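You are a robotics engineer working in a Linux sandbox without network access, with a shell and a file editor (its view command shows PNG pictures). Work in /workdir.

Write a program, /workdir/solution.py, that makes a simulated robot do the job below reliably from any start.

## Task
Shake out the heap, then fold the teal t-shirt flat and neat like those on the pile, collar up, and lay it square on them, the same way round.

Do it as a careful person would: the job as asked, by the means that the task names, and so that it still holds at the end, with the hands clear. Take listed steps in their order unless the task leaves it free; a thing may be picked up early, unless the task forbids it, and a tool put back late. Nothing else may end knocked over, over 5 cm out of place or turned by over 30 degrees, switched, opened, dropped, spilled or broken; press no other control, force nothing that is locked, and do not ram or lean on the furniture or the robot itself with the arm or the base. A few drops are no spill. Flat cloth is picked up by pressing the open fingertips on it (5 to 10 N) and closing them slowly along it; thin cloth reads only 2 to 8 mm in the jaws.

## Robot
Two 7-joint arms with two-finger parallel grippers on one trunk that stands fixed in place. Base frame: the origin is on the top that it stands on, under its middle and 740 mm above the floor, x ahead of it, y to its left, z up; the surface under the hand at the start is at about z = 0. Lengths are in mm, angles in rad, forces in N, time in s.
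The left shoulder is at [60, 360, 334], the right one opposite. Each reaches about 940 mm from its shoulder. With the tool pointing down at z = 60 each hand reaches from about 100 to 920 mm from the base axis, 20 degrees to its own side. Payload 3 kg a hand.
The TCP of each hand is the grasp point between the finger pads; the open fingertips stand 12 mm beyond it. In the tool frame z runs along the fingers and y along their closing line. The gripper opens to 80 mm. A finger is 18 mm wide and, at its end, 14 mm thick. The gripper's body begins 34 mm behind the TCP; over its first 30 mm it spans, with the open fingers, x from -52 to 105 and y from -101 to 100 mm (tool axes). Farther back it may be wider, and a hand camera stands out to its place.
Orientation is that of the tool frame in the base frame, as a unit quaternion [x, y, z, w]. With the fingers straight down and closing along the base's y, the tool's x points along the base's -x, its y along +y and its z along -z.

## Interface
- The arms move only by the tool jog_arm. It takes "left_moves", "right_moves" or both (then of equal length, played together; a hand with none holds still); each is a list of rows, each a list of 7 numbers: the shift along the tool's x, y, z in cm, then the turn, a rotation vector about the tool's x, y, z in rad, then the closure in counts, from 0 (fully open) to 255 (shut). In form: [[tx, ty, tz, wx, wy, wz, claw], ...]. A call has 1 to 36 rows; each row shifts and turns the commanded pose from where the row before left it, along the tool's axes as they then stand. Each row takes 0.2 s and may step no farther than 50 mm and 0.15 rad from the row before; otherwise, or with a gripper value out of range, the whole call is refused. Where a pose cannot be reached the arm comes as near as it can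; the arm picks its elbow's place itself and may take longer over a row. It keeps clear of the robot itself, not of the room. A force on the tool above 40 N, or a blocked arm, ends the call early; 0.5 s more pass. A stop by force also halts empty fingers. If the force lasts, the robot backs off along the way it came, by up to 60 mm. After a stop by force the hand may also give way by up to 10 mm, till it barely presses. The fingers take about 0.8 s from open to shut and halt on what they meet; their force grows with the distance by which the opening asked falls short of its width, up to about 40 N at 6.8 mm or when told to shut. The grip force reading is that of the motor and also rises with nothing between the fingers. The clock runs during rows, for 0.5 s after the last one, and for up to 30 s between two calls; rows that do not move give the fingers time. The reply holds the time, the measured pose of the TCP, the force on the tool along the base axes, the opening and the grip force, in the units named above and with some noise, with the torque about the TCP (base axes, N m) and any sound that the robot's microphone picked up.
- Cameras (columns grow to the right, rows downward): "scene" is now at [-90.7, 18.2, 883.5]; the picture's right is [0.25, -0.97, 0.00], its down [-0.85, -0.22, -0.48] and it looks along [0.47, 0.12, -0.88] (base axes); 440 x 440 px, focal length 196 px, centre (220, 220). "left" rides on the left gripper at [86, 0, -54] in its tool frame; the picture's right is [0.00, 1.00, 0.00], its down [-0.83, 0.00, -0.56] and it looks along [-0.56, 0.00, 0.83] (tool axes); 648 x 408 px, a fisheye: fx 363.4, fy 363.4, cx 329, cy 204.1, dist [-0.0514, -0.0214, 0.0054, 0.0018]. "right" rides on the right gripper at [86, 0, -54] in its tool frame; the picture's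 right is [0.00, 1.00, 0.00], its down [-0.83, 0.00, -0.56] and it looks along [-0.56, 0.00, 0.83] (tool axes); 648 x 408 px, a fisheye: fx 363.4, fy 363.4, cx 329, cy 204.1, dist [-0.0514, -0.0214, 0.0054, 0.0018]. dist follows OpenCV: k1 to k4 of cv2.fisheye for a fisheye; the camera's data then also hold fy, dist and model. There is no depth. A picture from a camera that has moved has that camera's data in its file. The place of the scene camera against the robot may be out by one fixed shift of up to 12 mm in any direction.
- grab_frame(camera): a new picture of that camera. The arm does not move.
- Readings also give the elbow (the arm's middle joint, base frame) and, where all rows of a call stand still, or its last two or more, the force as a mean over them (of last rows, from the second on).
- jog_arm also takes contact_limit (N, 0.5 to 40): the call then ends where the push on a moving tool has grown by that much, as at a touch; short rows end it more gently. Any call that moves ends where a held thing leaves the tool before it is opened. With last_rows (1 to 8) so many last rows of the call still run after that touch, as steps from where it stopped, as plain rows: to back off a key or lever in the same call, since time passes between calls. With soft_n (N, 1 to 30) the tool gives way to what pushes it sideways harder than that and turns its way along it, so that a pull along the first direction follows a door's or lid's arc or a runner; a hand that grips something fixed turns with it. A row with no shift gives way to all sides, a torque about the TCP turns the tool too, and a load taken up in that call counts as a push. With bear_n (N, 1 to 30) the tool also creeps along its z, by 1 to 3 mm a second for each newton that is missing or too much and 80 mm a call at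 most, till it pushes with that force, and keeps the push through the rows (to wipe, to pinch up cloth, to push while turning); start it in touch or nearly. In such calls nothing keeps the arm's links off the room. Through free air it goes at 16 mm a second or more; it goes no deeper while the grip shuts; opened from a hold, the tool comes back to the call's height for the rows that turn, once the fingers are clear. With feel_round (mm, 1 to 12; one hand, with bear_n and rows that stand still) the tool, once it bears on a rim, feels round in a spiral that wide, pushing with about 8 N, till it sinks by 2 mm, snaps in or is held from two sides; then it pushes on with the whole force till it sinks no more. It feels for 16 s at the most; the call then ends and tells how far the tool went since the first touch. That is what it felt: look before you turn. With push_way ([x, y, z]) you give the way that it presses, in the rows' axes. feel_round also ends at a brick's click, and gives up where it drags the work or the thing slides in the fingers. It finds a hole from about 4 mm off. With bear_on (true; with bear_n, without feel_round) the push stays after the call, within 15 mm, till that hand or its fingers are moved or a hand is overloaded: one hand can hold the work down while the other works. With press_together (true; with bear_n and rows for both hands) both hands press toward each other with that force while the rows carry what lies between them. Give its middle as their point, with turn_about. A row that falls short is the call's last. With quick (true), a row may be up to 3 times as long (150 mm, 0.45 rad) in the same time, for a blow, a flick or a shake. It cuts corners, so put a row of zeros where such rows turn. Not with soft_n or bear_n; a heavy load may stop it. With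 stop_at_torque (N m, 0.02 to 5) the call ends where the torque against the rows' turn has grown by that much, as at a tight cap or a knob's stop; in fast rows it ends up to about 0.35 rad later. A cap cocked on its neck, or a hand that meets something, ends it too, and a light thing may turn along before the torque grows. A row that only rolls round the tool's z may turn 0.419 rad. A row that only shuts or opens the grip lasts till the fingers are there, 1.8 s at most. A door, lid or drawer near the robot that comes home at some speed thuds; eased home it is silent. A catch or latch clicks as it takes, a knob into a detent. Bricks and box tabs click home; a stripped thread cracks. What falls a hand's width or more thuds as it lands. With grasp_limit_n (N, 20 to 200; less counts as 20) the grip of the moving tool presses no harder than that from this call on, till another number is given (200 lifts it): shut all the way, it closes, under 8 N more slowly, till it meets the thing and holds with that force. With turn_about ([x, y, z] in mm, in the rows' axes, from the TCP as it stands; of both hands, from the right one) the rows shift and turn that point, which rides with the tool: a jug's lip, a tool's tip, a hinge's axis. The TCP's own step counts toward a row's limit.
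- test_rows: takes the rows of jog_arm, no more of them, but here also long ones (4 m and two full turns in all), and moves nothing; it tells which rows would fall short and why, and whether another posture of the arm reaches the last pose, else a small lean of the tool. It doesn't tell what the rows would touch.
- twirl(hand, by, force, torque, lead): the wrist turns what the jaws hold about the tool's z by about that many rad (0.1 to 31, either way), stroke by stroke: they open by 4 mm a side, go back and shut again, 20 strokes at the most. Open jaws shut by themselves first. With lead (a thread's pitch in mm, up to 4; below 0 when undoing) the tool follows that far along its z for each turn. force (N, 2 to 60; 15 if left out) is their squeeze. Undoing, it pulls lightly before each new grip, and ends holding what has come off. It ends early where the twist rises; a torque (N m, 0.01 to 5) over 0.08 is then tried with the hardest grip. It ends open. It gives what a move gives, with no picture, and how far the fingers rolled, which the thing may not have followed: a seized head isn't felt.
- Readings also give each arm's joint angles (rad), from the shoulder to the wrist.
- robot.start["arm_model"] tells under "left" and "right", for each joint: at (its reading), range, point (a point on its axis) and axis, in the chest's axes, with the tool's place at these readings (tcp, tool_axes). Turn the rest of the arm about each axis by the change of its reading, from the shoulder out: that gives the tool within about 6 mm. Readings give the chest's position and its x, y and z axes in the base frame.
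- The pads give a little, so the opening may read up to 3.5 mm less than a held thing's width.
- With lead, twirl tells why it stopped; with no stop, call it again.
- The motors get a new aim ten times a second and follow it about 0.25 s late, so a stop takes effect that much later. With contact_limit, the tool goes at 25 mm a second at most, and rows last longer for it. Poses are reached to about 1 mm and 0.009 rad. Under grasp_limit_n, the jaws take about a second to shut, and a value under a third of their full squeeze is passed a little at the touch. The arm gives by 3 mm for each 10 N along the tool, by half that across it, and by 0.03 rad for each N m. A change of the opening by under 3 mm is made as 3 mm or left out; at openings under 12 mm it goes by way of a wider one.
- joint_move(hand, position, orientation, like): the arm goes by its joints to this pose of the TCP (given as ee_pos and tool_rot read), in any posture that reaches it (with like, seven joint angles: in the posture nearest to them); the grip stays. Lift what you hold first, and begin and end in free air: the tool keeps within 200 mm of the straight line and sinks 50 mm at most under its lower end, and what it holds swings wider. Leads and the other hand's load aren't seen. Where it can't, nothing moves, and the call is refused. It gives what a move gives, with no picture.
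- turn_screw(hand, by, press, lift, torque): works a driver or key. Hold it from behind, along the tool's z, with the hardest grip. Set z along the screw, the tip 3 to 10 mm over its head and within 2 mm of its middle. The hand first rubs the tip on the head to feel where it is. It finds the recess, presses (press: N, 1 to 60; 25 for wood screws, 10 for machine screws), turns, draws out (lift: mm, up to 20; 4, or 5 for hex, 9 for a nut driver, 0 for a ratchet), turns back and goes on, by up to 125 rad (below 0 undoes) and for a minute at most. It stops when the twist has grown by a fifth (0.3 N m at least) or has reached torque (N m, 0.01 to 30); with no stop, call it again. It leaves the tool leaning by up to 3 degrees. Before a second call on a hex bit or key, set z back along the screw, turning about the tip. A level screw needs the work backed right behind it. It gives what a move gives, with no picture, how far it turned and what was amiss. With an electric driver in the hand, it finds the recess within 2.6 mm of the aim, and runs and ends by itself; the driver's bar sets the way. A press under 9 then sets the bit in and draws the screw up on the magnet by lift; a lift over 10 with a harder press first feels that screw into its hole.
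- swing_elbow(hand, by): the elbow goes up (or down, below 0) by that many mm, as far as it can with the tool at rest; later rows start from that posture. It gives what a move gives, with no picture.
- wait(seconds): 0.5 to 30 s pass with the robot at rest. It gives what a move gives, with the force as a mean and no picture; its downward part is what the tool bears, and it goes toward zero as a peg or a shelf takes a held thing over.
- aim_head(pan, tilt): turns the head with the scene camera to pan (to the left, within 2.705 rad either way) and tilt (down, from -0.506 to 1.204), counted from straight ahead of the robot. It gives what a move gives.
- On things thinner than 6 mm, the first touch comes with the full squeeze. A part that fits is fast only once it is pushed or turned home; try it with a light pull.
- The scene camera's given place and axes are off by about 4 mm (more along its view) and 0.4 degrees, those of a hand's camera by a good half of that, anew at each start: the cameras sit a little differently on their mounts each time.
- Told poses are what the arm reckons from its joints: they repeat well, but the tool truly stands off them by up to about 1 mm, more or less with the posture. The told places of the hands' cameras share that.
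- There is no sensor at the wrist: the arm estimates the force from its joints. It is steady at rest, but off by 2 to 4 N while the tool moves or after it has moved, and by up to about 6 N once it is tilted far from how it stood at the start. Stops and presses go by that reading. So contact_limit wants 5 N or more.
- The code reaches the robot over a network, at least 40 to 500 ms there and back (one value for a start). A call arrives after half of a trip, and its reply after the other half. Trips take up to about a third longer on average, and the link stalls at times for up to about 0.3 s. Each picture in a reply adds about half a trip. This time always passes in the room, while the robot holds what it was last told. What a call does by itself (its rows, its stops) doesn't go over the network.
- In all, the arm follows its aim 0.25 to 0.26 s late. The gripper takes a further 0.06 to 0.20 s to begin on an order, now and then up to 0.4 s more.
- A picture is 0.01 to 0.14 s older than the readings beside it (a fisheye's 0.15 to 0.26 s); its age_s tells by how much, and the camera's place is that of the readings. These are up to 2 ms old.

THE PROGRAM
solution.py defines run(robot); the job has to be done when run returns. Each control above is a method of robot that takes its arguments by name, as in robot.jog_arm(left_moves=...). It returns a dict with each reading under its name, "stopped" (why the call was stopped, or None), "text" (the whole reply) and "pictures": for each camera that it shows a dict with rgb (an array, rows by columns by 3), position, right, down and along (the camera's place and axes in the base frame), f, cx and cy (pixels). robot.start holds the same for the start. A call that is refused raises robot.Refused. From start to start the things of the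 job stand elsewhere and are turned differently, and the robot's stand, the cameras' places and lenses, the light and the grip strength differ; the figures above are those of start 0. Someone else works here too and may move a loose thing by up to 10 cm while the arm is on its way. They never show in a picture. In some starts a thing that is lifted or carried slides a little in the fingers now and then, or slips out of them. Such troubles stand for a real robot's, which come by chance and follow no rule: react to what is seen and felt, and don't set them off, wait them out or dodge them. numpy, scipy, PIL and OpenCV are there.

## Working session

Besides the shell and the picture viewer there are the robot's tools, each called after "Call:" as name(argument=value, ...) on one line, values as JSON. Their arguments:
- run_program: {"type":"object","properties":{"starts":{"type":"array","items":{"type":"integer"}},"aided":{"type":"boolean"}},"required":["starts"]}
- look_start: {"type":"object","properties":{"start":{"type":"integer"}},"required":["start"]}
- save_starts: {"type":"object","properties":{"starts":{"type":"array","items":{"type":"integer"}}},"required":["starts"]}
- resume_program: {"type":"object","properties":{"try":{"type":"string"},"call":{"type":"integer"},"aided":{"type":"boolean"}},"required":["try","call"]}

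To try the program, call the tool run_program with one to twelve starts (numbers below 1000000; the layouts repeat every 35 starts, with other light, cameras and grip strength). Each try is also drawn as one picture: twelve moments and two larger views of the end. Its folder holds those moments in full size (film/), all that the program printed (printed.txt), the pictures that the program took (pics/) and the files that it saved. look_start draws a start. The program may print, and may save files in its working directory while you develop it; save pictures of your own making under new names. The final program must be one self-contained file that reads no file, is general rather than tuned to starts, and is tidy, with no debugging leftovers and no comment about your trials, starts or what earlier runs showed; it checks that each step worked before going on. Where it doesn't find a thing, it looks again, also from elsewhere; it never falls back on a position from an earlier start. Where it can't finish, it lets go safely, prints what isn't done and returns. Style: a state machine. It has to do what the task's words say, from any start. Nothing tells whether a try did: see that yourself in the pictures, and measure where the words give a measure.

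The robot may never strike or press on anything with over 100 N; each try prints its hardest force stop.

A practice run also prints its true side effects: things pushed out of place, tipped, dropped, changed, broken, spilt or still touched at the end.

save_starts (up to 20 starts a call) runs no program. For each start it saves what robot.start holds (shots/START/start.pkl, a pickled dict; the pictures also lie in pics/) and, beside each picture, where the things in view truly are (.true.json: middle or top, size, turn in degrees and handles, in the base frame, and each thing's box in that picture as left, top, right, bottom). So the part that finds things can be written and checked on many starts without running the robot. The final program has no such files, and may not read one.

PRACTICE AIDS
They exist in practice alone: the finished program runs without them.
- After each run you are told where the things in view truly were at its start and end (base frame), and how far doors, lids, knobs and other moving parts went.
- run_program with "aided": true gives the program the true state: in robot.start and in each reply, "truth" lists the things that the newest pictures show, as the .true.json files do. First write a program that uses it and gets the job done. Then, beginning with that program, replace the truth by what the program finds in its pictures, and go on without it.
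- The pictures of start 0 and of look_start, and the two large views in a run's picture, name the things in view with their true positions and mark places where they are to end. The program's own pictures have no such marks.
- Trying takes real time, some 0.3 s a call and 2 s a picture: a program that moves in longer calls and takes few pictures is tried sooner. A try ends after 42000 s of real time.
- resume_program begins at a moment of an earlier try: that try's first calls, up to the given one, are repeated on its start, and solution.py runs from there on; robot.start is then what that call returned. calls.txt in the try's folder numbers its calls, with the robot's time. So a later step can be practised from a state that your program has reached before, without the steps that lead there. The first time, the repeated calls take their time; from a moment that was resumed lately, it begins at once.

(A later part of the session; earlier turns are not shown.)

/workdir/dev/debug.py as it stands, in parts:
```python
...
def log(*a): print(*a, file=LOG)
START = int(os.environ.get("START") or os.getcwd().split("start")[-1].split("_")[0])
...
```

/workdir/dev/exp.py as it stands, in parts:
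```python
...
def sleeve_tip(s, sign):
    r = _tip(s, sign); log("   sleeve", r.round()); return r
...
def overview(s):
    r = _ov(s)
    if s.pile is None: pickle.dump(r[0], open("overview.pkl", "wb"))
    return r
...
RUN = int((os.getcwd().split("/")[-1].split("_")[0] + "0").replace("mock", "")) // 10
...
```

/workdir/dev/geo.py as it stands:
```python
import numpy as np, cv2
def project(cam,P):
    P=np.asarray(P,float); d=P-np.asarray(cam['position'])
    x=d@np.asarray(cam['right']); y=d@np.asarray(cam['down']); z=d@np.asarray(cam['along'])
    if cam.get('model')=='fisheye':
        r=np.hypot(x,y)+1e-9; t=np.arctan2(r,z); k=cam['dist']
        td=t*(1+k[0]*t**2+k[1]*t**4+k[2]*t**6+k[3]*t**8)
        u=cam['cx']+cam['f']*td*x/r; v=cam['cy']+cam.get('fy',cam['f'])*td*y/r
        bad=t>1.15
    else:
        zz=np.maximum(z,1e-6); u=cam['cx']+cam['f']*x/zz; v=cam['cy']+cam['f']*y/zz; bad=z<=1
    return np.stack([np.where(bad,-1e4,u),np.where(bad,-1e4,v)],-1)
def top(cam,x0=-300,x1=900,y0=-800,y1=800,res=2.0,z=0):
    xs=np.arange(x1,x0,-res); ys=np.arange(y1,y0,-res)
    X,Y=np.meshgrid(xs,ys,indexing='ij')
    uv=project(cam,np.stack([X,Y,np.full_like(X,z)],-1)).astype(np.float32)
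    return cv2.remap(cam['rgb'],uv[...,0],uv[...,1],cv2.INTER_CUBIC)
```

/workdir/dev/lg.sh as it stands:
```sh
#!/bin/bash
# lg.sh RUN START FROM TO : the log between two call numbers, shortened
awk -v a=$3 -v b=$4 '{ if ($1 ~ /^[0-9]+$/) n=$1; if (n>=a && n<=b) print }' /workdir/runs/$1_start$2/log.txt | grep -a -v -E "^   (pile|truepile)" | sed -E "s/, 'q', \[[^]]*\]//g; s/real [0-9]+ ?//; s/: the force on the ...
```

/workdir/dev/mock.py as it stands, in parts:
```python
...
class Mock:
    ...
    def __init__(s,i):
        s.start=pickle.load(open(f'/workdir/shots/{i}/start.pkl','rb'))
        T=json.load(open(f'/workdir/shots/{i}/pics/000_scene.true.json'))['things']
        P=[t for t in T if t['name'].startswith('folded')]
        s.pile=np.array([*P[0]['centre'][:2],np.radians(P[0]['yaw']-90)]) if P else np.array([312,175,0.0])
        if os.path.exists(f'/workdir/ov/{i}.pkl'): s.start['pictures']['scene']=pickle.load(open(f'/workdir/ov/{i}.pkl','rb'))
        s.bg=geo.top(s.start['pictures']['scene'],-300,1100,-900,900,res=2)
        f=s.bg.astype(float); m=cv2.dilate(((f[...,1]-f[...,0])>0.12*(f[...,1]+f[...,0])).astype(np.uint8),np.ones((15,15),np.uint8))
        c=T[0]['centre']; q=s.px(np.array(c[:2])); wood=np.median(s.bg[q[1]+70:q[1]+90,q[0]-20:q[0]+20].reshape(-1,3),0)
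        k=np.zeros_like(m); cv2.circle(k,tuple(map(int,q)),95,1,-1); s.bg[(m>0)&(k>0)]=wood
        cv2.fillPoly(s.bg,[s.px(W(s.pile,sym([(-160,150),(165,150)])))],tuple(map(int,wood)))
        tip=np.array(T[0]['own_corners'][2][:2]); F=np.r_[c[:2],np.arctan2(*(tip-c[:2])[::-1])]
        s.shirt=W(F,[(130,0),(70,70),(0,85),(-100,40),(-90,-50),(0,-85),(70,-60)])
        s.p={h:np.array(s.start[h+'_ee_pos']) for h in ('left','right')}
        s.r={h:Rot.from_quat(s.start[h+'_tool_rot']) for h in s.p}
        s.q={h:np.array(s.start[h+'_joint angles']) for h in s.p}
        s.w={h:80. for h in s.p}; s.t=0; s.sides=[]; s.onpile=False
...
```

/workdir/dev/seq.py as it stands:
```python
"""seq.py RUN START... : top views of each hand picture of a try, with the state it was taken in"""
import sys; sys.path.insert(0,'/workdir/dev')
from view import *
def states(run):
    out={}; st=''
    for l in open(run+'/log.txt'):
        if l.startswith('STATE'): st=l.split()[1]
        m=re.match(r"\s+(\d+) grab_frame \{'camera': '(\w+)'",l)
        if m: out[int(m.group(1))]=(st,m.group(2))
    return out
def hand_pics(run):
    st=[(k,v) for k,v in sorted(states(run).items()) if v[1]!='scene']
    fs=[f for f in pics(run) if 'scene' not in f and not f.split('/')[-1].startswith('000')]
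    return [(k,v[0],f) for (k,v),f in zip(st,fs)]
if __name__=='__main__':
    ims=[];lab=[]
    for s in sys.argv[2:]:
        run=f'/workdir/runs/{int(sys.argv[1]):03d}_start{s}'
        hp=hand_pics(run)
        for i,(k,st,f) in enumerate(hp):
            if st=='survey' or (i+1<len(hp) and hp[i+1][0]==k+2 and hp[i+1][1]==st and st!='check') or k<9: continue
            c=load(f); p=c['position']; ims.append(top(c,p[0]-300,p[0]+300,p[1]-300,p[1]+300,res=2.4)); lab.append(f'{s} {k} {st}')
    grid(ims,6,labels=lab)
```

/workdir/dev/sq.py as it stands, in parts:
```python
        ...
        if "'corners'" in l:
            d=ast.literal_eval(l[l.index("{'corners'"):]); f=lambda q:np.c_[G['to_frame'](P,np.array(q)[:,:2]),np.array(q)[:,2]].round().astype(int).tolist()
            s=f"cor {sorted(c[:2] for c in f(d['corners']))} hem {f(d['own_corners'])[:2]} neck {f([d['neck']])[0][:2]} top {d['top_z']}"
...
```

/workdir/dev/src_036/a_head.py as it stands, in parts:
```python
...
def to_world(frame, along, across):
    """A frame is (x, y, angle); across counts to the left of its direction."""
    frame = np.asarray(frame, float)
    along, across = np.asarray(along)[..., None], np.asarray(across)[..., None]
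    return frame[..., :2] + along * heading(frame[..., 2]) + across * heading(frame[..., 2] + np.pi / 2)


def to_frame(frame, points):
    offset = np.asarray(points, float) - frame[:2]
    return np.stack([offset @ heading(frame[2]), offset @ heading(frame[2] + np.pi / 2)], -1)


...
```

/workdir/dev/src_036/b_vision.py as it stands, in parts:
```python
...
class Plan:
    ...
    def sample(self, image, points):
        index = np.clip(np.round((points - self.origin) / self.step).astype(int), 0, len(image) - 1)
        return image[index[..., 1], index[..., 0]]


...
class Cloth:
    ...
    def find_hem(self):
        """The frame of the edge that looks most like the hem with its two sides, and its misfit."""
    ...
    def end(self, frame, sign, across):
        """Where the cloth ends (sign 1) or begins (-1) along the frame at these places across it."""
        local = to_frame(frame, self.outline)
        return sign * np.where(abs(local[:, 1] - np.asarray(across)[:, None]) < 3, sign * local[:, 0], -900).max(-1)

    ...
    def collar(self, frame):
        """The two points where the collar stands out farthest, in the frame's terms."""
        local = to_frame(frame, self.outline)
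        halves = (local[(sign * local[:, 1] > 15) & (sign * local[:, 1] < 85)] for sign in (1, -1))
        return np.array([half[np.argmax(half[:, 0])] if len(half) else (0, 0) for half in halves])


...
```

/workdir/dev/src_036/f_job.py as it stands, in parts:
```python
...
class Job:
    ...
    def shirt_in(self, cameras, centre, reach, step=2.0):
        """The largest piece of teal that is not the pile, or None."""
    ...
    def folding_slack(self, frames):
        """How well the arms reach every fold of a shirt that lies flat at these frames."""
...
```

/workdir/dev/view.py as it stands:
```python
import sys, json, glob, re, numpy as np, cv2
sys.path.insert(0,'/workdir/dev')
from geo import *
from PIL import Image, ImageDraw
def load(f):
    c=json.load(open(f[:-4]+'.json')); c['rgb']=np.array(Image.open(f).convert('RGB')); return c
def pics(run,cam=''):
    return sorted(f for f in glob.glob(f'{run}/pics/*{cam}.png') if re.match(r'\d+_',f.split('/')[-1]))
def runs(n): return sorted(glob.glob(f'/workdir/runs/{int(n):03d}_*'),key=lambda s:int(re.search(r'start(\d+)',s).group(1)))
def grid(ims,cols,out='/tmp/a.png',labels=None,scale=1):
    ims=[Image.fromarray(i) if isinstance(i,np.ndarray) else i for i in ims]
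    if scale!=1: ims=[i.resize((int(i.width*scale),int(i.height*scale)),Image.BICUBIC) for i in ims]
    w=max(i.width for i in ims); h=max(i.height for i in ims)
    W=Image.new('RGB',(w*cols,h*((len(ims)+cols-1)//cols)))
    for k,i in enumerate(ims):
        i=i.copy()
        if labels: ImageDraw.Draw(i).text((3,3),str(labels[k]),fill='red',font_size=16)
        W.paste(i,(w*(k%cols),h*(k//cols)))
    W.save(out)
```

View /tmp/b.png

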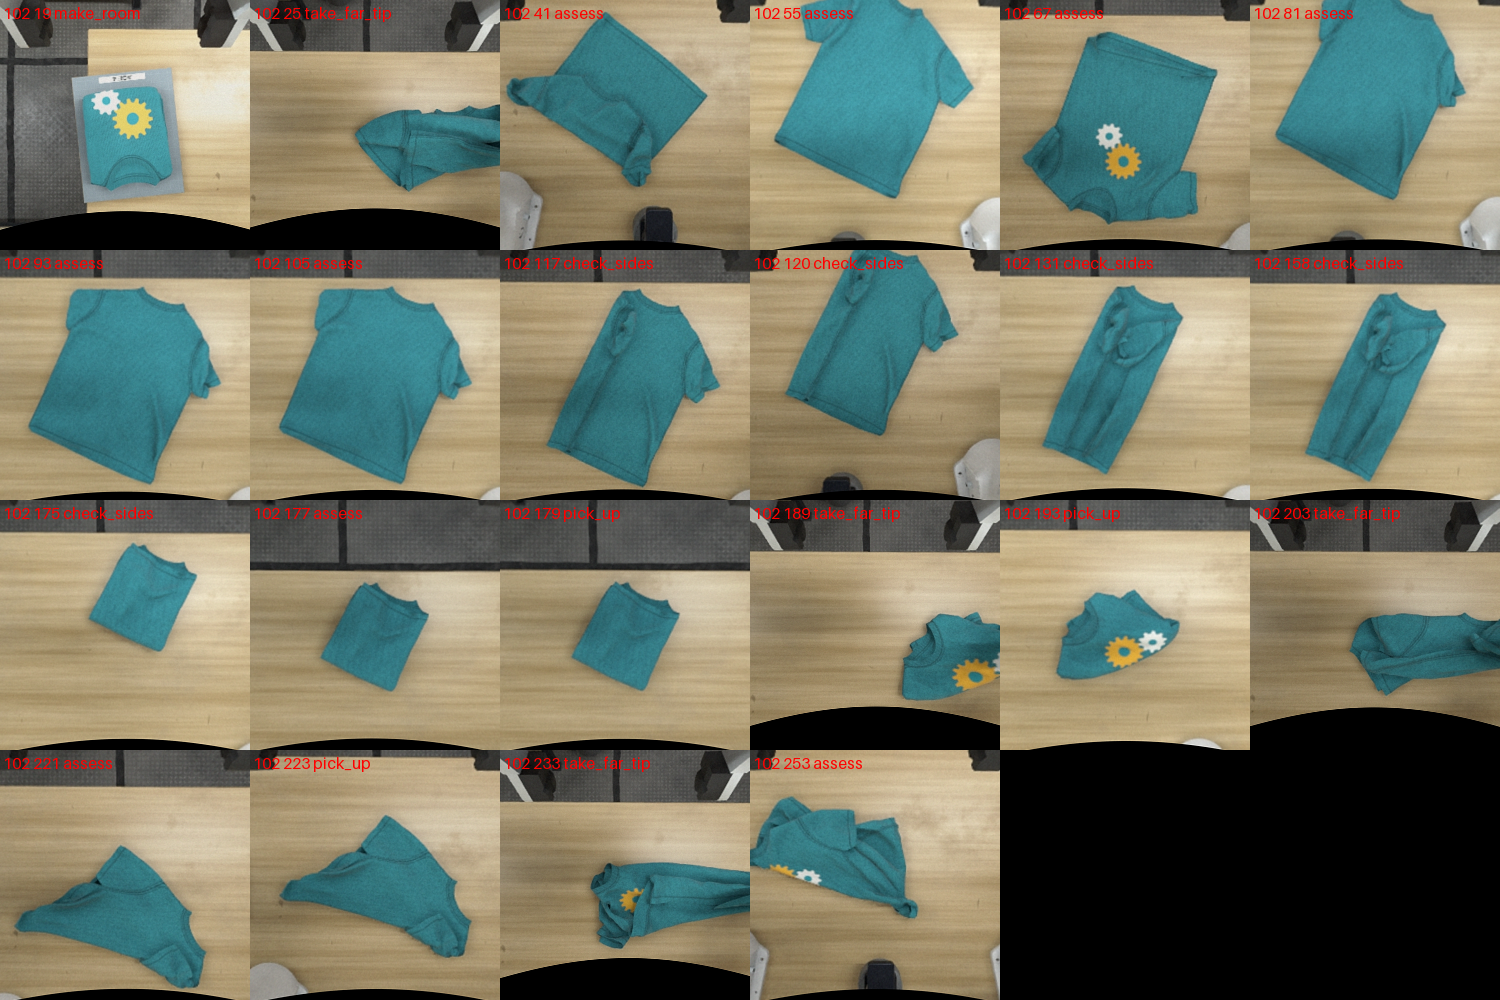

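```bash
cd /workdir && cat > dev/assesses.py <<'E'
"""assesses.py RUN [START...]: the figures by which assess decided"""
import sys; sys.path.insert(0,'/workdir/dev')
from seq import *
import pickle
src=''.join(open(f'/workdir/src/{n}.py').read() for n in ('a_head','b_vision','c_model','d_arms','e_strokes','f_job'))
S={}; exec(src,S)
np.set_printoptions(precision=2,suppress=True,linewidth=200)
ims=[];lab=[]
for run in runs(sys.argv[1]):
    s=run.split('start')[1]
    if sys.argv[2:] and s not in sys.argv[2:]: continue
    st=[l.split() for l in open(run+'/log.txt') if l.startswith('STATE')]
    hp=hand_pics(run)
    for a,b in zip(st,st[1:]+[['','end','',9999]]):
        if a[1]!='assess': continue
        cams=[load(f) for k,_,f in hp if int(a[3])<k<=int(b[3])]
        if not cams: continue
        job=S['Job'].__new__(S['Job']); job.__dict__.update(pickle.load(open(run+'/job_%03d.pkl'%int(a[3]),'rb')))
        job.room_at=lambda p: np.full(p.shape[:-1],100.)
        c=job.cloth=job.shirt_in(cams,job.where,430)
        if c is None: continue
        f,m=c.find_hem(); txt=''
        if m<=8:
            job.frame=f; col=c.collar(f)[:,0].max(); sh=c.end(f,1,(-130,-90,90,130))-col+(47,27,27,47)
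            txt=f"collar {col:.0f} shoulders {sh.round()} sleeves {[round(job.sleeve_tip(g)[1]) for g in (1,-1)]} slack {job.folding_slack(f[None])[0]:.0f} of {job.places[1][0]:.0f} frame {f}"
        print(s,b[3],'->',b[1],'print' if c.print_shows else 'back','misfit %.1f'%m,txt)
        p=c.middle; ims.append(top(cams[0],p[0]-300,p[0]+300,p[1]-300,p[1]+300,res=2.4)); lab.append(f'{s} {b[3]} {b[1]}')
grid(ims,6,labels=lab)
E
python3 dev/assesses.py 036 102 | head -3; python3 dev/assesses.py 036 73 75 83 100
```

```text
102 41 -> turn_over back misfit 3.2 collar 284 shoulders [52. 28. 10. 41.] sleeves [167, -213] slack -148 of 9 frame [412.92  -5.68  -3.83]
102 55 -> turn_over back misfit 3.1 collar 437 shoulders [-18. -16.   9.   9.] sleeves [230, -200] slack -3 of 9 frame [195.49  38.17  -0.46]
102 67 -> turn_over print misfit 4.7 collar 431 shoulders [10.  8.  2.  2.] sleeves [223, -186] slack -110 of 9 frame [ 540.11 -111.65   -3.51]
73 37 -> turn_over back misfit 3.6 collar 277 shoulders [50. 28. 20. 36.] sleeves [206, -208] slack -87 of 27 frame [565.05 -55.75  -3.25]
73 50 -> turn_over print misfit 3.7 collar 426 shoulders [ 13.  12.   3. -10.] sleeves [191, -212] slack 18 of 27 frame [235.5   56.38  -0.53]
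73 61 -> turn_over back misfit 3.6 collar 429 shoulders [ 9.  6.  7. 10.] sleeves [204, -201] slack -38 of 27 frame [502.81 128.09  -2.19]
73 74 -> turn_over print misfit 2.3 collar 421 shoulders [10.  8.  7.  9.] sleeves [217, -223] slack -119 of 27 frame [ 556.85 -118.31   -3.44]
73 88 -> fold_side back misfit 2.5 collar 430 shoulders [ 9.  8.  8. 13.] sleeves [229, -220] slack 20 of 27 frame [241.62  42.48  -0.53]
73 188 -> regrip back misfit inf 
73 201 -> turn_over print misfit 5.2 collar 356 shoulders [-92.  22. -38. -51.] sleeves [138, -118] slack 19 of 27 frame [241.17  41.04  -0.51]
73 213 -> turn_over back misfit 3.5 collar 374 shoulders [-71. -14.  -5. -31.] sleeves [128, -130] slack -40 of 27 frame [514.13 112.67  -2.23]
73 226 -> turn_over print misfit 3.4 collar 363 shoulders [-50.  18. -19. -31.] sleeves [132, -130] slack -99 of 27 frame [ 567.63 -213.74   -3.59]
73 9999 -> end back misfit 4.8 collar 376 shoulders [-93. -15.   6.   7.] sleeves [132, -124] slack 13 of 27 frame [231.27  38.54  -0.6 ]
75 33 -> turn_over back misfit 4.3 collar 279 shoulders [77. 35. -0. 38.] sleeves [160, -185] slack -260 of 23 frame [ 374.11 -129.4    -4.67]
75 46 -> fold_side back misfit 3.8 collar 435 shoulders [10.  3.  4.  6.] sleeves [217, -228] slack -7 of 23 frame [230.22  38.94  -0.52]
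75 167 -> regrip back misfit inf 
75 180 -> turn_over back misfit 4.3 collar 378 shoulders [ -58.   25. -130.  -85.] sleeves [131, -136] slack 14 of 24 frame [210.71  28.36  -0.55]
75 191 -> turn_over back misfit 3.3 collar 393 shoulders [-95.  -9.  12. -85.] sleeves [123, -130] slack -80 of 24 frame [ 584.53 -139.89   -3.38]
75 202 -> turn_over back misfit 3.3 collar 377 shoulders [-21.  26.  -4. -75.] sleeves [139, -145] slack -283 of 24 frame [ 431.69 -265.51   -4.59]
75 215 -> turn_over back misfit 3.0 collar 396 shoulders [-75.  -5.   1. -74.] sleeves [132, -137] slack -90 of 24 frame [ 604.38 -116.16   -3.34]
75 9999 -> end back misfit 2.8 collar 382 shoulders [-21.  23.   1. -73.] sleeves [139, -147] slack -265 of 24 frame [ 438.79 -273.1    -4.56]
83 33 -> regrip back misfit inf 
83 56 -> pick_up back misfit inf 
83 79 -> pick_up back misfit inf 
83 110 -> regrip back misfit inf 
83 130 -> turn_over back misfit 4.8 collar 307 shoulders [49. 27. 26. 46.] sleeves [220, -214] slack -128 of -5 frame [ 379.17 -128.32    1.56]
83 141 -> turn_over back misfit 2.8 collar 441 shoulders [ 3.  6. -1. -2.] sleeves [214, -232] slack -56 of -5 frame [334.53 190.36  -1.5 ]
83 154 -> turn_over print misfit 3.0 collar 434 shoulders [3. 1. 5. 7.] sleeves [227, -232] slack -194 of -5 frame [551.39  -1.21  -3.09]
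83 168 -> fold_side back misfit 3.6 collar 438 shoulders [10.  8.  5.  7.] sleeves [235, -238] slack -17 of -5 frame [176.18  31.84  -0.51]
100 50 -> regrip back misfit inf 
100 69 -> turn_over back misfit 4.3 collar 290 shoulders [51. 28. 21. 46.] sleeves [221, -224] slack -75 of 23 frame [514.25 -26.52  -2.75]
100 83 -> fold_side back misfit 3.3 collar 436 shoulders [2. 1. 1. 4.] sleeves [237, -231] slack 14 of 23 frame [210.19  35.09  -0.46]
```

View /tmp/a.png

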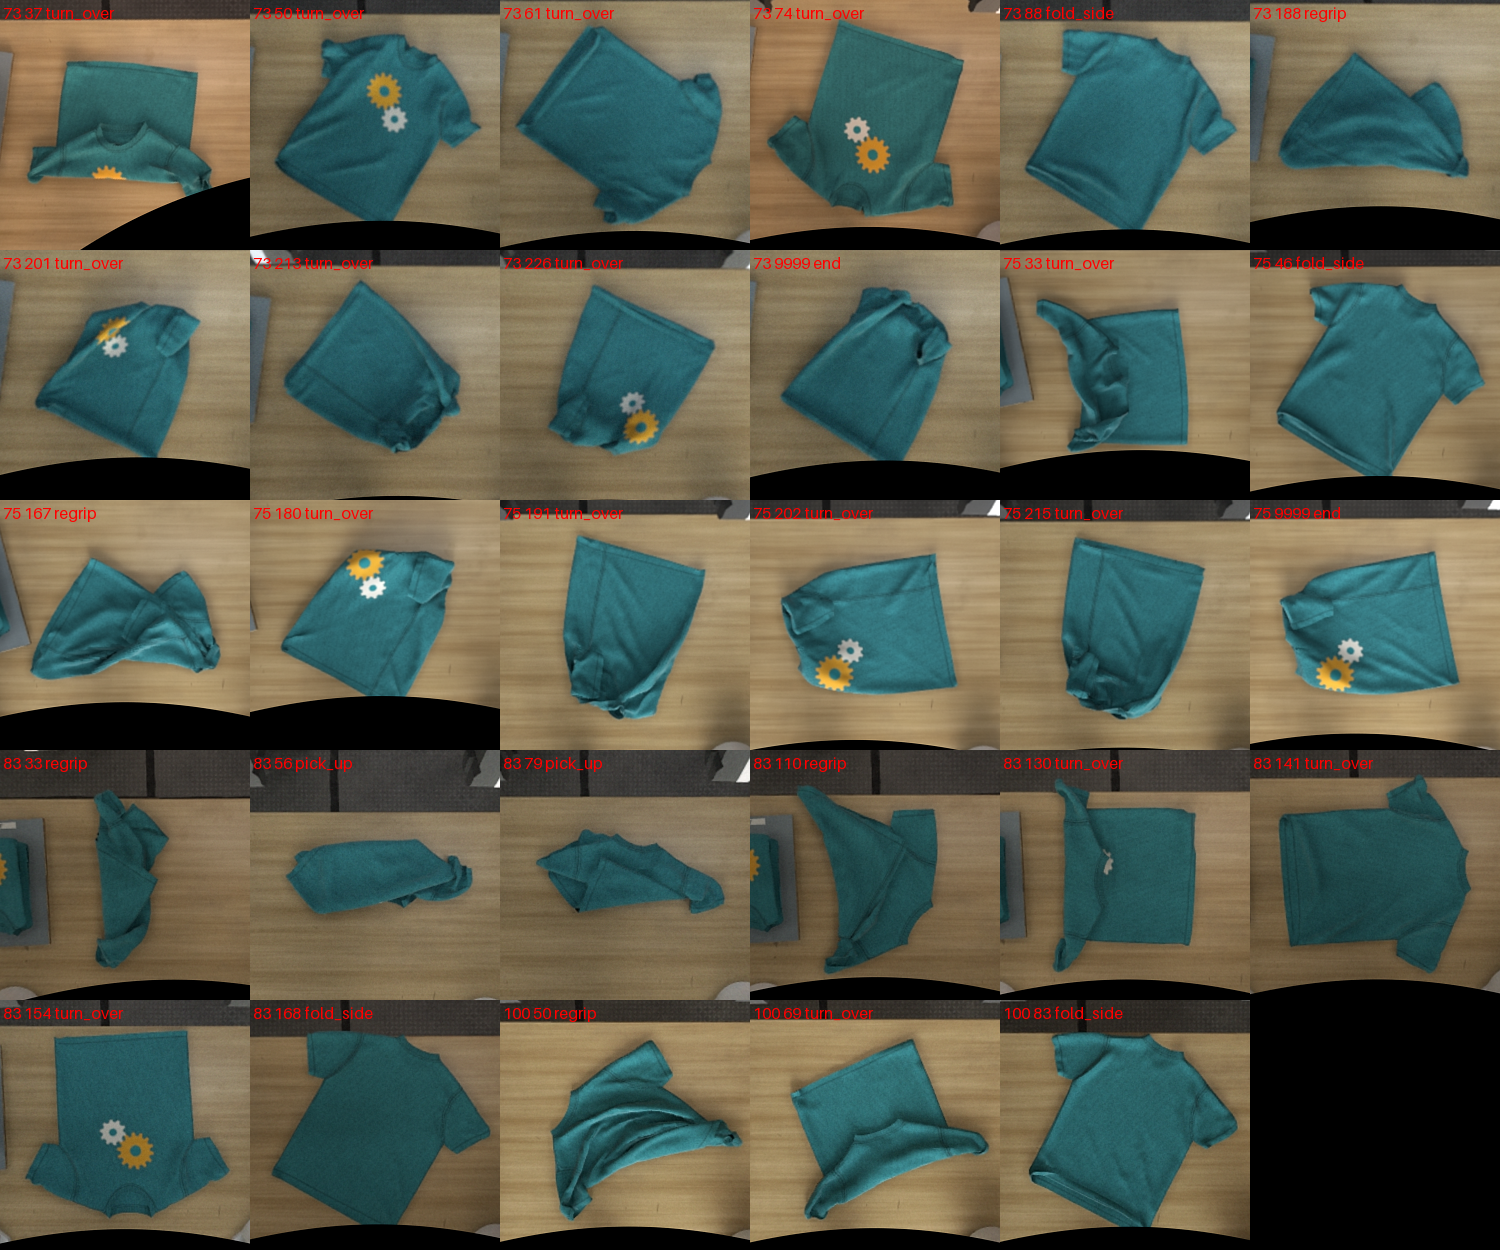

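```bash
cd /workdir && cat > dev/regrips.py <<'E'
"""collect all looks after a spread where no hem was found -> /workdir/dev/regrips.pkl"""
import sys; sys.path.insert(0,'/workdir/dev')
from seq import *
import pickle,ast
src=''.join(open(f'/workdir/src/{n}.py').read() for n in ('a_head','b_vision','c_model','d_arms','e_strokes','f_job'))
S={}; exec(src,S)
out=[]
for r in sys.argv[1:]:
  for run in runs(r):
    s=run.split('start')[1]
    try: L=open(run+'/log.txt').read().split('\n'); hp=hand_pics(run)
    except Exception: continue
    st=[l.split() for l in L if l.startswith('STATE')]
    for p,a,b in zip(st,st[1:],st[2:]+[['','end','',9999]]):
        if a[1]!='assess' or p[1]!='spread': continue
        try:
            ks=[(k,f) for k,_,f in hp if int(a[3])<k<=int(b[3])]
            job=S['Job'].__new__(S['Job']); job.__dict__.update(pickle.load(open(run+'/job_%03d.pkl'%int(a[3]),'rb')))
            job.room_at=lambda p: np.full(p.shape[:-1],100.)
            c=job.shirt_in([load(f) for _,f in ks],job.where,430); f,m=c.find_hem()
            l=next(l for l in L if l.startswith('   %d grab'%ks[0][0])); d=ast.literal_eval(l[l.index("{'corners'"):])
            out.append(dict(run=r,start=s,call=ks[0][0],files=[f for _,f in ks],where=job.where,pile=job.pile,at=job.spread_at,misfit=m,own=np.array(d['own_corners']),neck=d.get('neck'),next=b[1]))
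        except Exception as e: print(run,repr(e)[:60])
pickle.dump(out,open('/workdir/dev/regrips.pkl','wb')); print(len(out),sum(o['misfit']>8 for o in out))
E
python3 dev/regrips.py 13 14 15 16 17 18 19 20 21 22 34 36 2>&1 | tail -8
cat > dev/regripview.py <<'E'
import sys; sys.path.insert(0,'/workdir/dev')
from view import *
import pickle
src=''.join(open(f'/workdir/src/{n}.py').read() for n in ('a_head','b_vision','c_model','d_arms','e_strokes','f_job'))
S={}; exec(src,S); to_world,to_frame,norm=S['to_world'],S['to_frame'],S['norm']
D=[o for o in pickle.load(open('/workdir/dev/regrips.pkl','rb')) if o['misfit']>8 and o['at'] is not None]
def cloth(o):
    job=S['Job'].__new__(S['Job']); job.pile=o['pile']; job.room_at=lambda p: np.full(p.shape[:-1],100.)
    return job.shirt_in([load(f) for f in o['files']],o['where'],430)
def draw(o,c,marks=()):
    F=o['at']; R=2.2
    a,b=np.meshgrid(np.arange(400,-60,-R),np.arange(270,-270,-R),indexing='ij')
    im=np.clip(c.plan.sample(c.plan.rgb,to_world(F,a,b))*1.3,0,255).astype(np.uint8).copy()
    px=lambda p:tuple(map(int,(np.array([400,270])-to_frame(F,np.array(p)[:2]))[::-1]/R))
    for p,col in zip(o['own'],[(255,255,0)]*2+[(255,0,0)]*2): cv2.circle(im,px(p),4,col,-1)
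    if o['neck']: cv2.circle(im,px(o['neck']),4,(255,255,255),-1)
    for p in marks: cv2.circle(im,px(p),8,(0,0,255),2)
    return im
if __name__=='__main__':
    grid([draw(o,cloth(o)) for o in D],6,labels=[f"{i} {o['run']}/{o['start']}/{o['call']}" for i,o in enumerate(D)])
E
python3 dev/regripview.py
```

```text
/workdir/runs/020_start70 AttributeError("'NoneType' object has no attribute 'find_hem
/workdir/runs/020_start70 AttributeError("'NoneType' object has no attribute 'find_hem
/workdir/runs/020_start70 AttributeError("'NoneType' object has no attribute 'find_hem
/workdir/runs/020_start70 AttributeError("'NoneType' object has no attribute 'find_hem
/workdir/runs/020_start105 AttributeError("'NoneType' object has no attribute 'find_hem
/workdir/runs/020_start105 AttributeError("'NoneType' object has no attribute 'find_hem
/workdir/runs/020_start105 AttributeError("'NoneType' object has no attribute 'find_hem
61 24
```

View /tmp/a.png

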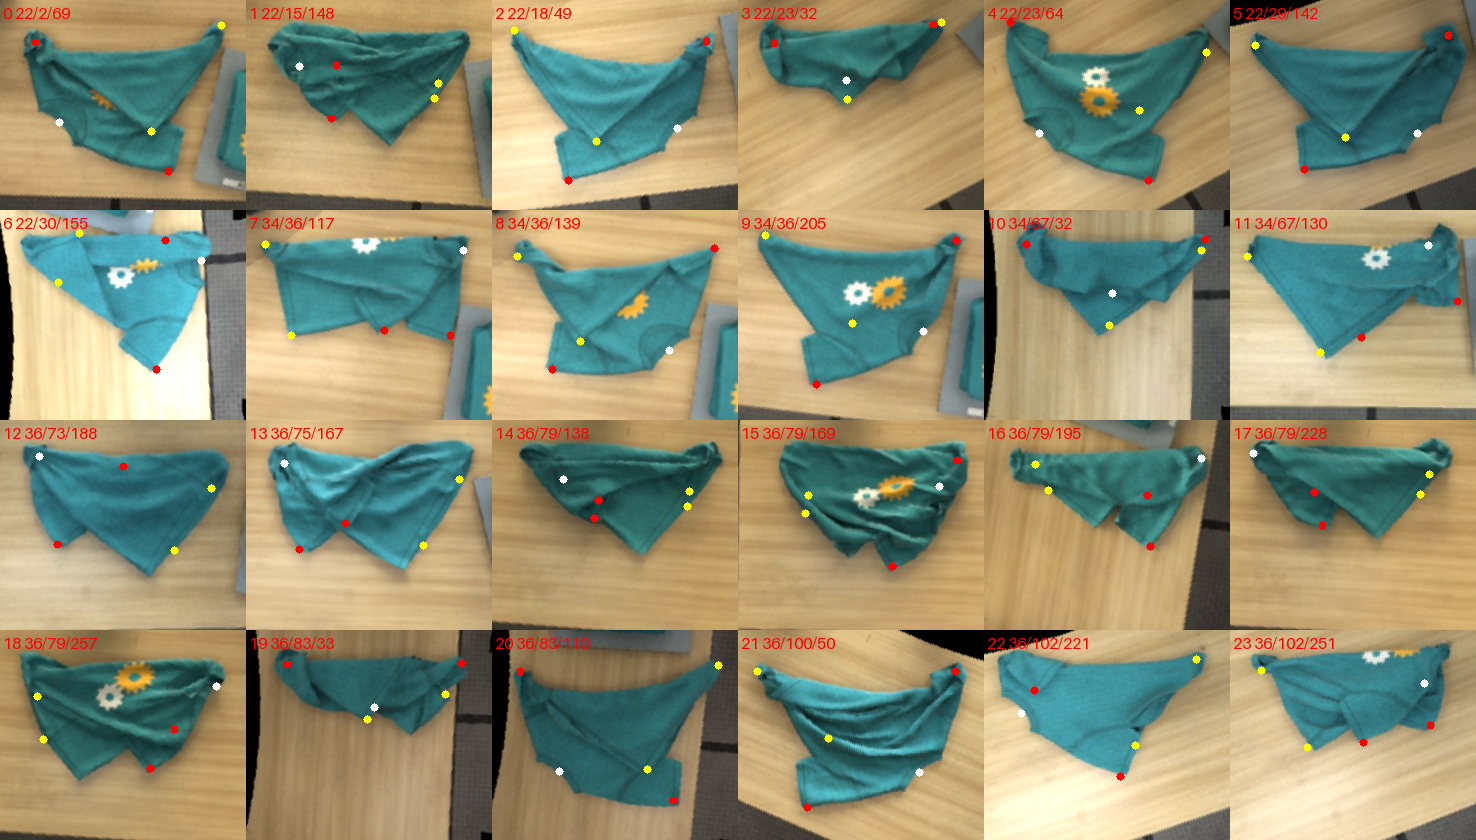

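```bash
cd /workdir && grep -a -n "^STATE" runs/036_start72/log.txt | sed -n '18,32p' | cut -d' ' -f2,4 | tr '\n' ';'; echo; dev/lg.sh 036 72 118 172 150 | grep -v -E "joint_move|onpile" | head -90
```

```text
bring_pile 106;carry 106;check_pile 119;take_off 131;recover 145;check_pile 149;take_off 160;make_room 167;shake 175;take_far_tip 179;pick_up 183;recover 189;pick_up 193;recover 198;pick_up 202;
 118 jog 1 t 354.0 ('l', [710, 151, 76], 27.5, [0, 0, -1]) ('r', [586, 62, 76], 28.2, [0, 0, 0]) 
 119 jog 3 t 355.2 ('l', [722, 132, 166], 27.5, [-1, 1, -2]) ('r', [598, 44, 166], 28.2, [-2, 0, -2]) 
STATE check_pile call 119 t 355.2 
 120 jog 16 t 359.9 ('l', [342, 539, 384], 80.0, [0, -1, 0]) ('r', [341, -541, 376], 80.0, [-1, 1, 1]) 
 121 aim_head {'pan': 0.0, 'tilt': 0.95}
 122 grab_frame {'camera': 'scene'}
 123 jog 10 t 364.9 ('l', [705, 309, 362], 80.0, [0, 1, -2]) ('r', [339, -540, 380], 80.0, [0, 0, -1]) 
 125 grab_frame {'camera': 'left'} 
 126 jog 5 t 370.2 ('l', [560, 181, 363], 80.0, [1, 0, -1]) ('r', [341, -540, 380], 80.0, [-2, 0, 0]) 
 127 grab_frame {'camera': 'left'} 
 fault None
 128 jog 15 t 375.1 ('l', [340, 540, 383], 80.0, [1, 0, -1]) ('r', [411, 42, 270], 80.0, [-1, 1, -1]) 
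 129 jog 4 t 377.7 ('r', [409, 43, 120], 80.0, [-2, -2, 1]) 
 130 grab_frame {'camera': 'right'} 
 131 jog 4 t 380.1 ('r', [410, 43, 271], 80.0, [-2, -1, 0]) 
STATE take_off call 131 t 380.1 
 hold [39.26] {'right': ([561.56, 226.21, 87. , 0.62, 0. , 0. ])}
 hold [38.62] {'left': ([561.56, 226.21, 87. , 0.62, 0. , 0. ])}
 hold [39.26] {'right': ([561.56, 226.21, 87. , 0.62, 0. , 0. ])}
 132 jog 6 t 382.4 ('l', [340, 540, 381], 80.0, [1, 0, 1]) ('r', [562, 226, 160], 80.0, [-3, 0, 0]) 
 133 test_rows every row is in reach
 134 jog 3 t 383.9 ('r', [561, 227, 92], 40.0, [1, 1, 1]) 
 135 jog 36 t 391.8 ('r', [561, 227, 81], 40.0, [0, 0, 0]) 
 136 jog 36 t 399.6 ('r', [562, 227, 72], 40.0, [-1, 0, 4]) 
 137 jog 36 t 403.9 stopped in row 18 (right hand)('r', [562, 228, 72], 40.0, [-1, -1, 2]) 
 138 jog 8 t 407.0 ('r', [562, 226, 70], 0.0, [-1, -1, 2]) 
 139 jog 1 t 408.2 ('r', [561, 228, 70], 39.7, [-1, 2, 2]) 
 140 jog 1 t 409.1 ('r', [562, 225, 83], 40.0, [-1, 1, -2]) 
 141 jog 1 t 410.0 ('r', [561, 226, 91], 40.0, [1, 1, 0]) 
 142 jog 36 t 417.8 ('r', [562, 227, 81], 40.0, [0, 1, -1]) 
 143 jog 36 t 425.7 ('r', [562, 227, 71], 40.0, [-1, 0, 4]) 
 144 jog 36 t 430.1 stopped in row 19 (right hand)('r', [562, 227, 71], 40.0, [-1, 2, 2]) 
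 145 jog 8 t 433.8 ('r', [562, 226, 67], 0.0, [0, 0, 0]) 
TROUBLE the right hand has no cloth
STATE recover call 145 t 433.8 
 146 jog 1 t 435.2 ('l', [340, 540, 381], 40.0, [1, 1, 1]) ('r', [562, 226, 67], 40.0, [0, 1, 0]) 
 147 jog 4 t 437.4 ('l', [340, 540, 381], 40.0, [0, 0, 1]) ('r', [564, 226, 198], 40.0, [0, 1, -2]) 
STATE check_pile call 149 t 442.3 
 150 jog 1 t 443.8 ('l', [340, 540, 380], 80.0, [-1, 0, 0]) ('r', [340, -540, 380], 80.0, [-1, 1, 0]) 
 151 aim_head {'pan': 0.0, 'tilt': 0.95}
 152 grab_frame {'camera': 'scene'}
 153 jog 10 t 448.2 ('l', [705, 309, 362], 80.0, [0, 2, -1]) ('r', [340, -540, 380], 80.0, [-1, 1, -1]) 
 154 grab_frame {'camera': 'left'} 
 155 jog 5 t 450.4 ('l', [560, 180, 365], 80.0, [0, -2, -2]) ('r', [340, -540, 380], 80.0, [-1, 1, -1]) 
 156 grab_frame {'camera': 'left'} 
 fault None
 157 jog 15 t 454.5 ('l', [340, 540, 380], 80.0, [1, 0, 0]) ('r', [409, 44, 273], 80.0, [0, -2, 0]) 
 158 jog 4 t 457.1 ('r', [410, 44, 120], 80.0, [-1, -3, -1]) 
 159 grab_frame {'camera': 'right'} 
 160 jog 4 t 459.4 ('r', [409, 43, 270], 80.0, [0, -1, 0]) 
STATE take_off call 160 t 459.4 
 hold [39.39] {'right': ([619.86, 144.96, 87. , 0.62, 0. , 0. ])}
 hold [38.51] {'left': ([619.86, 144.96, 87. , 0.62, 0. , 0. ])}
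 hold [39.39] {'right': ([619.86, 144.96, 87. , 0.62, 0. , 0. ])}
 161 jog 6 t 461.5 ('l', [339, 540, 381], 80.0, [1, 0, 1]) ('r', [619, 146, 162], 80.0, [-1, 2, 0]) 
 162 test_rows every row is in reach
 163 jog 3 t 462.9 ('r', [620, 146, 91], 40.0, [-1, 1, 0]) 
 164 jog 36 t 470.7 ('r', [620, 146, 81], 40.0, [-1, 0, 2]) 
 165 jog 36 t 478.6 ('r', [621, 146, 73], 40.0, [-2, -1, 4]) 
 166 jog 36 t 480.9 stopped in row 8 (right hand)('r', [620, 146, 74], 40.0, [-2, 0, 3]) 
 167 jog 8 t 488.8 ('r', [620, 146, 73], 6.7, [-2, 1, 5]) 
STATE make_room call 167 t 488.8 
 chose [320. 200. -1.14] -10.9 {'right': ([620.1 , 146.2 , 520. , 0.63, -0.6 , -0.06])}
 168 jog 20 t 493.6 ('r', [222, -89, 558], 6.7, [-1, 0, -1]) 
 169 jog 13 t 497.0 ('l', [471, 78, 170], 80.0, [1, 1, 1]) 
 170 jog 5 t 498.9 ('l', [471, 78, 30], 80.0, [1, 0, 4]) 
 171 jog 3 t 500.1 ('l', [472, 79, 18], 80.0, [0, 0, 4]) 
 172 jog 9 t 502.6 ('l', [542, 128, 17], 80.0, [-4, -4, 5]) 
```

```bash
cd /workdir && awk '/^STATE/{s=$2} s=="survey"||s=="make_room"||s=="spread"||s=="shake"||s=="carry"||s=="bring_pile"' runs/036_start83/log.txt | grep -a -E "STATE|search|hold|TROUBLE" | sed -E "s/real [0-9]+ ?//; s/array//g; s/ +/ /g" | cut -c1-150 | sed -n '1,28p;48,62p'; grep -a "   pile" runs/036_start83/log.txt | sed -n '1p;3p;45p' ; python3 - <<'E'
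import sys; sys.path.insert(0,'/workdir/dev')
from view import *
import pickle
ims=[]
for s in (72,83):
    im=top(pickle.load(open(f'/workdir/runs/036_start{s}/overview.pkl','rb')),-200,1000,-800,800,res=4).copy()
    for x in range(0,1000,200):
        for y in range(-600,800,200): cv2.circle(im,((800-y)//4,(1000-x)//4),2,(255,0,0),-1)
    ims.append(im)
im=top(pickle.load(open('/workdir/ov/11.pkl','rb')),-200,1000,-800,800,res=4).copy() if __import__('os').path.exists('/workdir/ov/11.pkl') else top(pickle.load(open('/workdir/shots/11/start.pkl','rb'))['pictures']['scene'],-200,1000,-800,800,res=4).copy()
for x in range(0,1000,200):
    for y in range(-600,800,200): cv2.circle(im,((800-y)//4,(1000-x)//4),2,(255,0,0),-1)
grid(ims+[im],3,labels=[72,83,11])
E
```

```text
STATE survey call 0 t 0.0 
 search [158.62 29.86 -0.31] -5.3 cpu 9.9
STATE make_room call 11 t 33.4 
 search [158.62 29.86 -0.31] -5.3 cpu 8.7
STATE shake call 11 t 33.4 
 search [420. 140. -1.57] 50.0 cpu 0.9
 hold [38.2] {'right': ([420. , 140. , 610. , 3.14, 0.3 , 0.42])}
STATE spread call 21 t 79.0 
 search [ 402.67 -185.67 1.62] -14.1 cpu 1.2
 hold [5.73] {'left': ([513.3 , 8.99, 323. , -0.52, 0. , 0. ]), 'right': ([ 291.55, -298.7 , 323. , 2.41, 0. , 0. ])}
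STATE make_room call 39 t 122.1 
 search [158.62 29.86 -0.31] -5.3 cpu 9.3
STATE shake call 39 t 122.1 
 search [420. 140. -1.57] 48.1 cpu 1.0
 hold [36.2] {'right': ([420. , 140. , 610. , 0. , -0.1 , -0.42])}
STATE spread call 49 t 166.2 
 search [501.39 -8.85 3.53] -30.3 cpu 1.2
 hold [-16.97] {'left': ([442.32, 142.77, 323. , 0.18, 0.2 , 0. ]), 'right': ([ 499.5, -235.7, 323. , 0.2, 0.4, 0. ])}
TROUBLE the arms cannot reach
STATE make_room call 62 t 204.8 
 search [158.62 29.86 -0.31] -5.3 cpu 9.0
STATE shake call 62 t 204.8 
 search [458.88 141.7 -1.78] 48.0 cpu 1.0
 hold [38.45] {'right': ([458.88, 141.7 , 610. , 2.93, 0.27, 0.54])}
STATE spread call 72 t 251.9 
 search [451.64 76.44 3.88] -50.4 cpu 1.2
 hold [-31.91] {'left': ([381.25, 193.76, 323. , -2.83, 0. , 0. ]), 'right': ([ 480.87, -184.69, 323. , 3.33, 0. , 0. ])}
TROUBLE the arms cannot reach
STATE shake call 229 t 742.4 
 search [420. 140. -1.57] 50.0 cpu 1.0
 hold [38.29] {'right': ([420. , 140. , 610. , 3.14, 0.3 , 0.42])}
STATE make_room call 244 t 796.4 
 search [185.34 1.14 -0.59] -15.1 cpu 9.0
STATE shake call 244 t 796.4 
 search [420. 140. -1.57] 50.0 cpu 1.0
 hold [39.] {'right': ([420. , 140. , 610. , 0. , -0.3 , -0.42])}
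   pile [372.37 401.27   0.08] frame None None
   pile [372.37 401.27   0.08] frame None None
   pile [371.73 401.85   0.07] frame [ 442.36 -120.38   -0.51] [174.]
```

View /tmp/a.png

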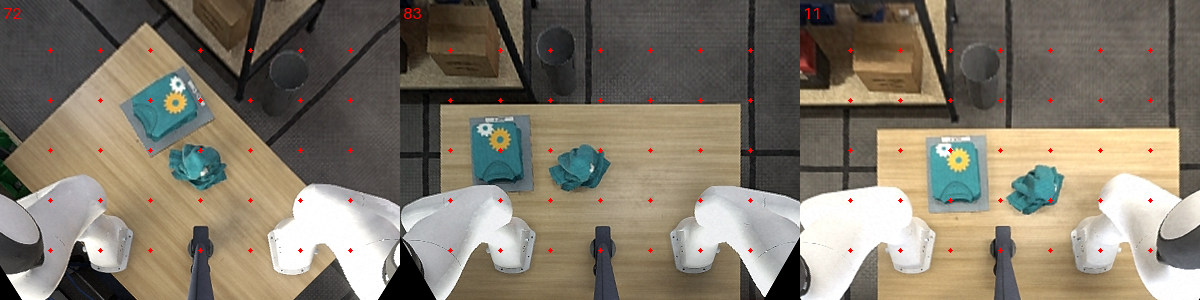

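```bash
cd /workdir && cat dev/tauts.py; python3 dev/tauts.py 22 34 36 | cut -c1-200; grep -n "bear_n" src/*.py
```

```text
import sys; sys.path.insert(0,'/workdir/dev')
from view import *
import ast
for run in runs(sys.argv[1]):
    st='';out=[]
    for l in open(run+'/log.txt'):
        if l.startswith('STATE'):
            if out: print(run.split('start')[1],' '.join(out))
            st=l.split()[1]; out=[]
        if st=='spread' and ' jog ' in l:
            H=re.findall(r"\('(.)', (\[.*?\]), ([\d.]+), (\[.*?\]), 'q'",l)
            p=[np.array(ast.literal_eval(h[1])) for h in H]; f=[np.array(ast.literal_eval(h[3])) for h in H]
            if p[0][2]<300: continue
            d=p[0]-p[1]; out.append('%d:%.0f(%s,%s)'%(np.linalg.norm(d),(f[1]-f[0])@d/np.linalg.norm(d)/2,H[0][2],H[1][2]))
2 420:1(3.4,2.7) 442:1(3.4,2.7) 461:2(3.4,2.7) 480:2(3.4,2.9) 499:5(3.6,2.9) 517:7(3.6,3.1) 425:0(3.4,2.7) 425:0(3.4,2.7) 420:1(3.4,2.7)
2 419:1(3.1,6.5) 437:3(3.1,6.7) 454:5(3.4,7.1) 475:5(3.4,6.3) 493:10(3.4,6.9) 512:9(3.4,7.6) 425:0(3.1,3.1) 425:0(3.1,3.1) 420:0(3.1,3.1)
14 413:5(4.6,3.8) 430:9(3.4,4.0) 444:14(3.6,4.2) 427:7(3.4,4.0) 426:8(3.4,4.0) 422:6(3.4,3.8)
15 417:7(2.8,4.4) 434:12(2.8,4.4) 423:8(2.8,4.2) 422:7(2.8,4.2) 420:6(2.8,4.2)
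15 416:1(5.4,1.6) 437:2(5.4,1.6) 457:2(5.4,1.6) 476:3(5.4,1.6) 495:5(5.0,1.6) 512:8(5.2,1.6) 426:0(4.8,1.6) 425:0(4.8,1.6) 420:1(4.8,1.6)
16 415:6(4.2,4.3) 432:7(4.3,3.9) 449:10(3.3,3.4) 426:4(3.3,3.3) 426:4(3.3,3.3) 422:3(3.3,3.3)
17 417:4(6.1,3.0) 433:7(6.5,3.0) 453:8(7.6,3.0) 472:8(5.7,3.0) 487:13(3.4,3.4) 431:1(3.4,2.3) 431:1(3.4,2.3) 419:-0(3.4,2.3)
18 422:-0(2.5,0.0)
18 420:0(2.3,2.3) 440:1(2.3,2.3) 459:1(2.3,2.3) 479:2(2.5,2.3) 497:3(2.5,2.3) 517:4(2.5,2.3) 421:-0(2.3,2.3) 421:0(2.3,2.3) 419:0(2.3,2.3)
18 421:1(5.2,4.0) 440:4(5.2,4.2) 458:6(5.2,4.2) 474:9(5.5,5.0) 492:12(5.7,2.3) 432:-0(5.2,2.1) 429:1(5.2,2.3) 421:0(5.2,2.3)
19 412:3(2.6,5.3) 429:7(2.6,5.4) 444:10(2.7,5.8) 425:4(2.6,5.3) 425:5(2.6,5.3) 420:4(2.6,5.3)
23 415:5(6.2,3.1) 431:9(7.0,3.1) 449:13(6.2,3.2) 426:5(4.7,3.0) 426:6(4.7,3.0) 420:4(4.7,3.0)
23 417:0(2.0,1.6) 437:1(2.0,1.6) 458:2(2.0,1.6) 478:2(2.0,1.7) 496:3(2.0,1.7) 517:4(2.0,1.7) 421:1(2.0,1.6) 421:1(2.0,1.6) 419:0(2.0,1.6)
23 420:1(4.1,4.2) 439:2(4.2,4.2) 459:3(4.4,4.3) 476:5(4.7,4.3) 494:9(4.7,4.6) 509:13(2.9,3.4) 430:-0(2.8,3.4) 430:1(2.6,3.4) 419:0(2.6,3.4)
25 415:5(4.3,3.8) 432:8(4.3,3.5) 447:11(4.6,3.0) 427:4(4.3,3.0) 427:4(4.3,3.0) 421:3(4.3,2.7)
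27 415:5(4.0,4.0) 432:9(4.4,4.0) 450:12(4.8,3.6) 425:4(4.1,3.4) 426:5(4.1,3.4) 420:4(4.0,3.4)
29 414:4(4.5,4.8) 433:6(5.1,4.2) 449:11(3.5,4.2) 425:4(3.2,3.8) 425:4(3.2,3.8) 420:2(3.2,3.5)
29 419:-1(3.8,3.8) 438:-1(3.8,3.8) 459:0(3.8,4.2) 478:1(3.8,4.5) 498:2(3.8,4.8) 516:5(3.8,3.2) 423:0(3.8,2.9) 424:-1(3.8,2.9) 420:-0(3.8,2.9)
30 416:3(2.2,3.0) 433:6(2.2,2.9) 450:10(2.2,3.0) 425:3(2.2,2.9) 426:3(2.2,2.9) 419:1(2.2,2.9)
30 415:8(4.3,4.2) 431:15(4.5,4.2) 423:10(4.5,4.0) 418:9(4.3,4.0)
src/d_arms.py:88:                astray |= "bear_n" not in options and norm(now[:3] - path[last][:3]) > 15
```

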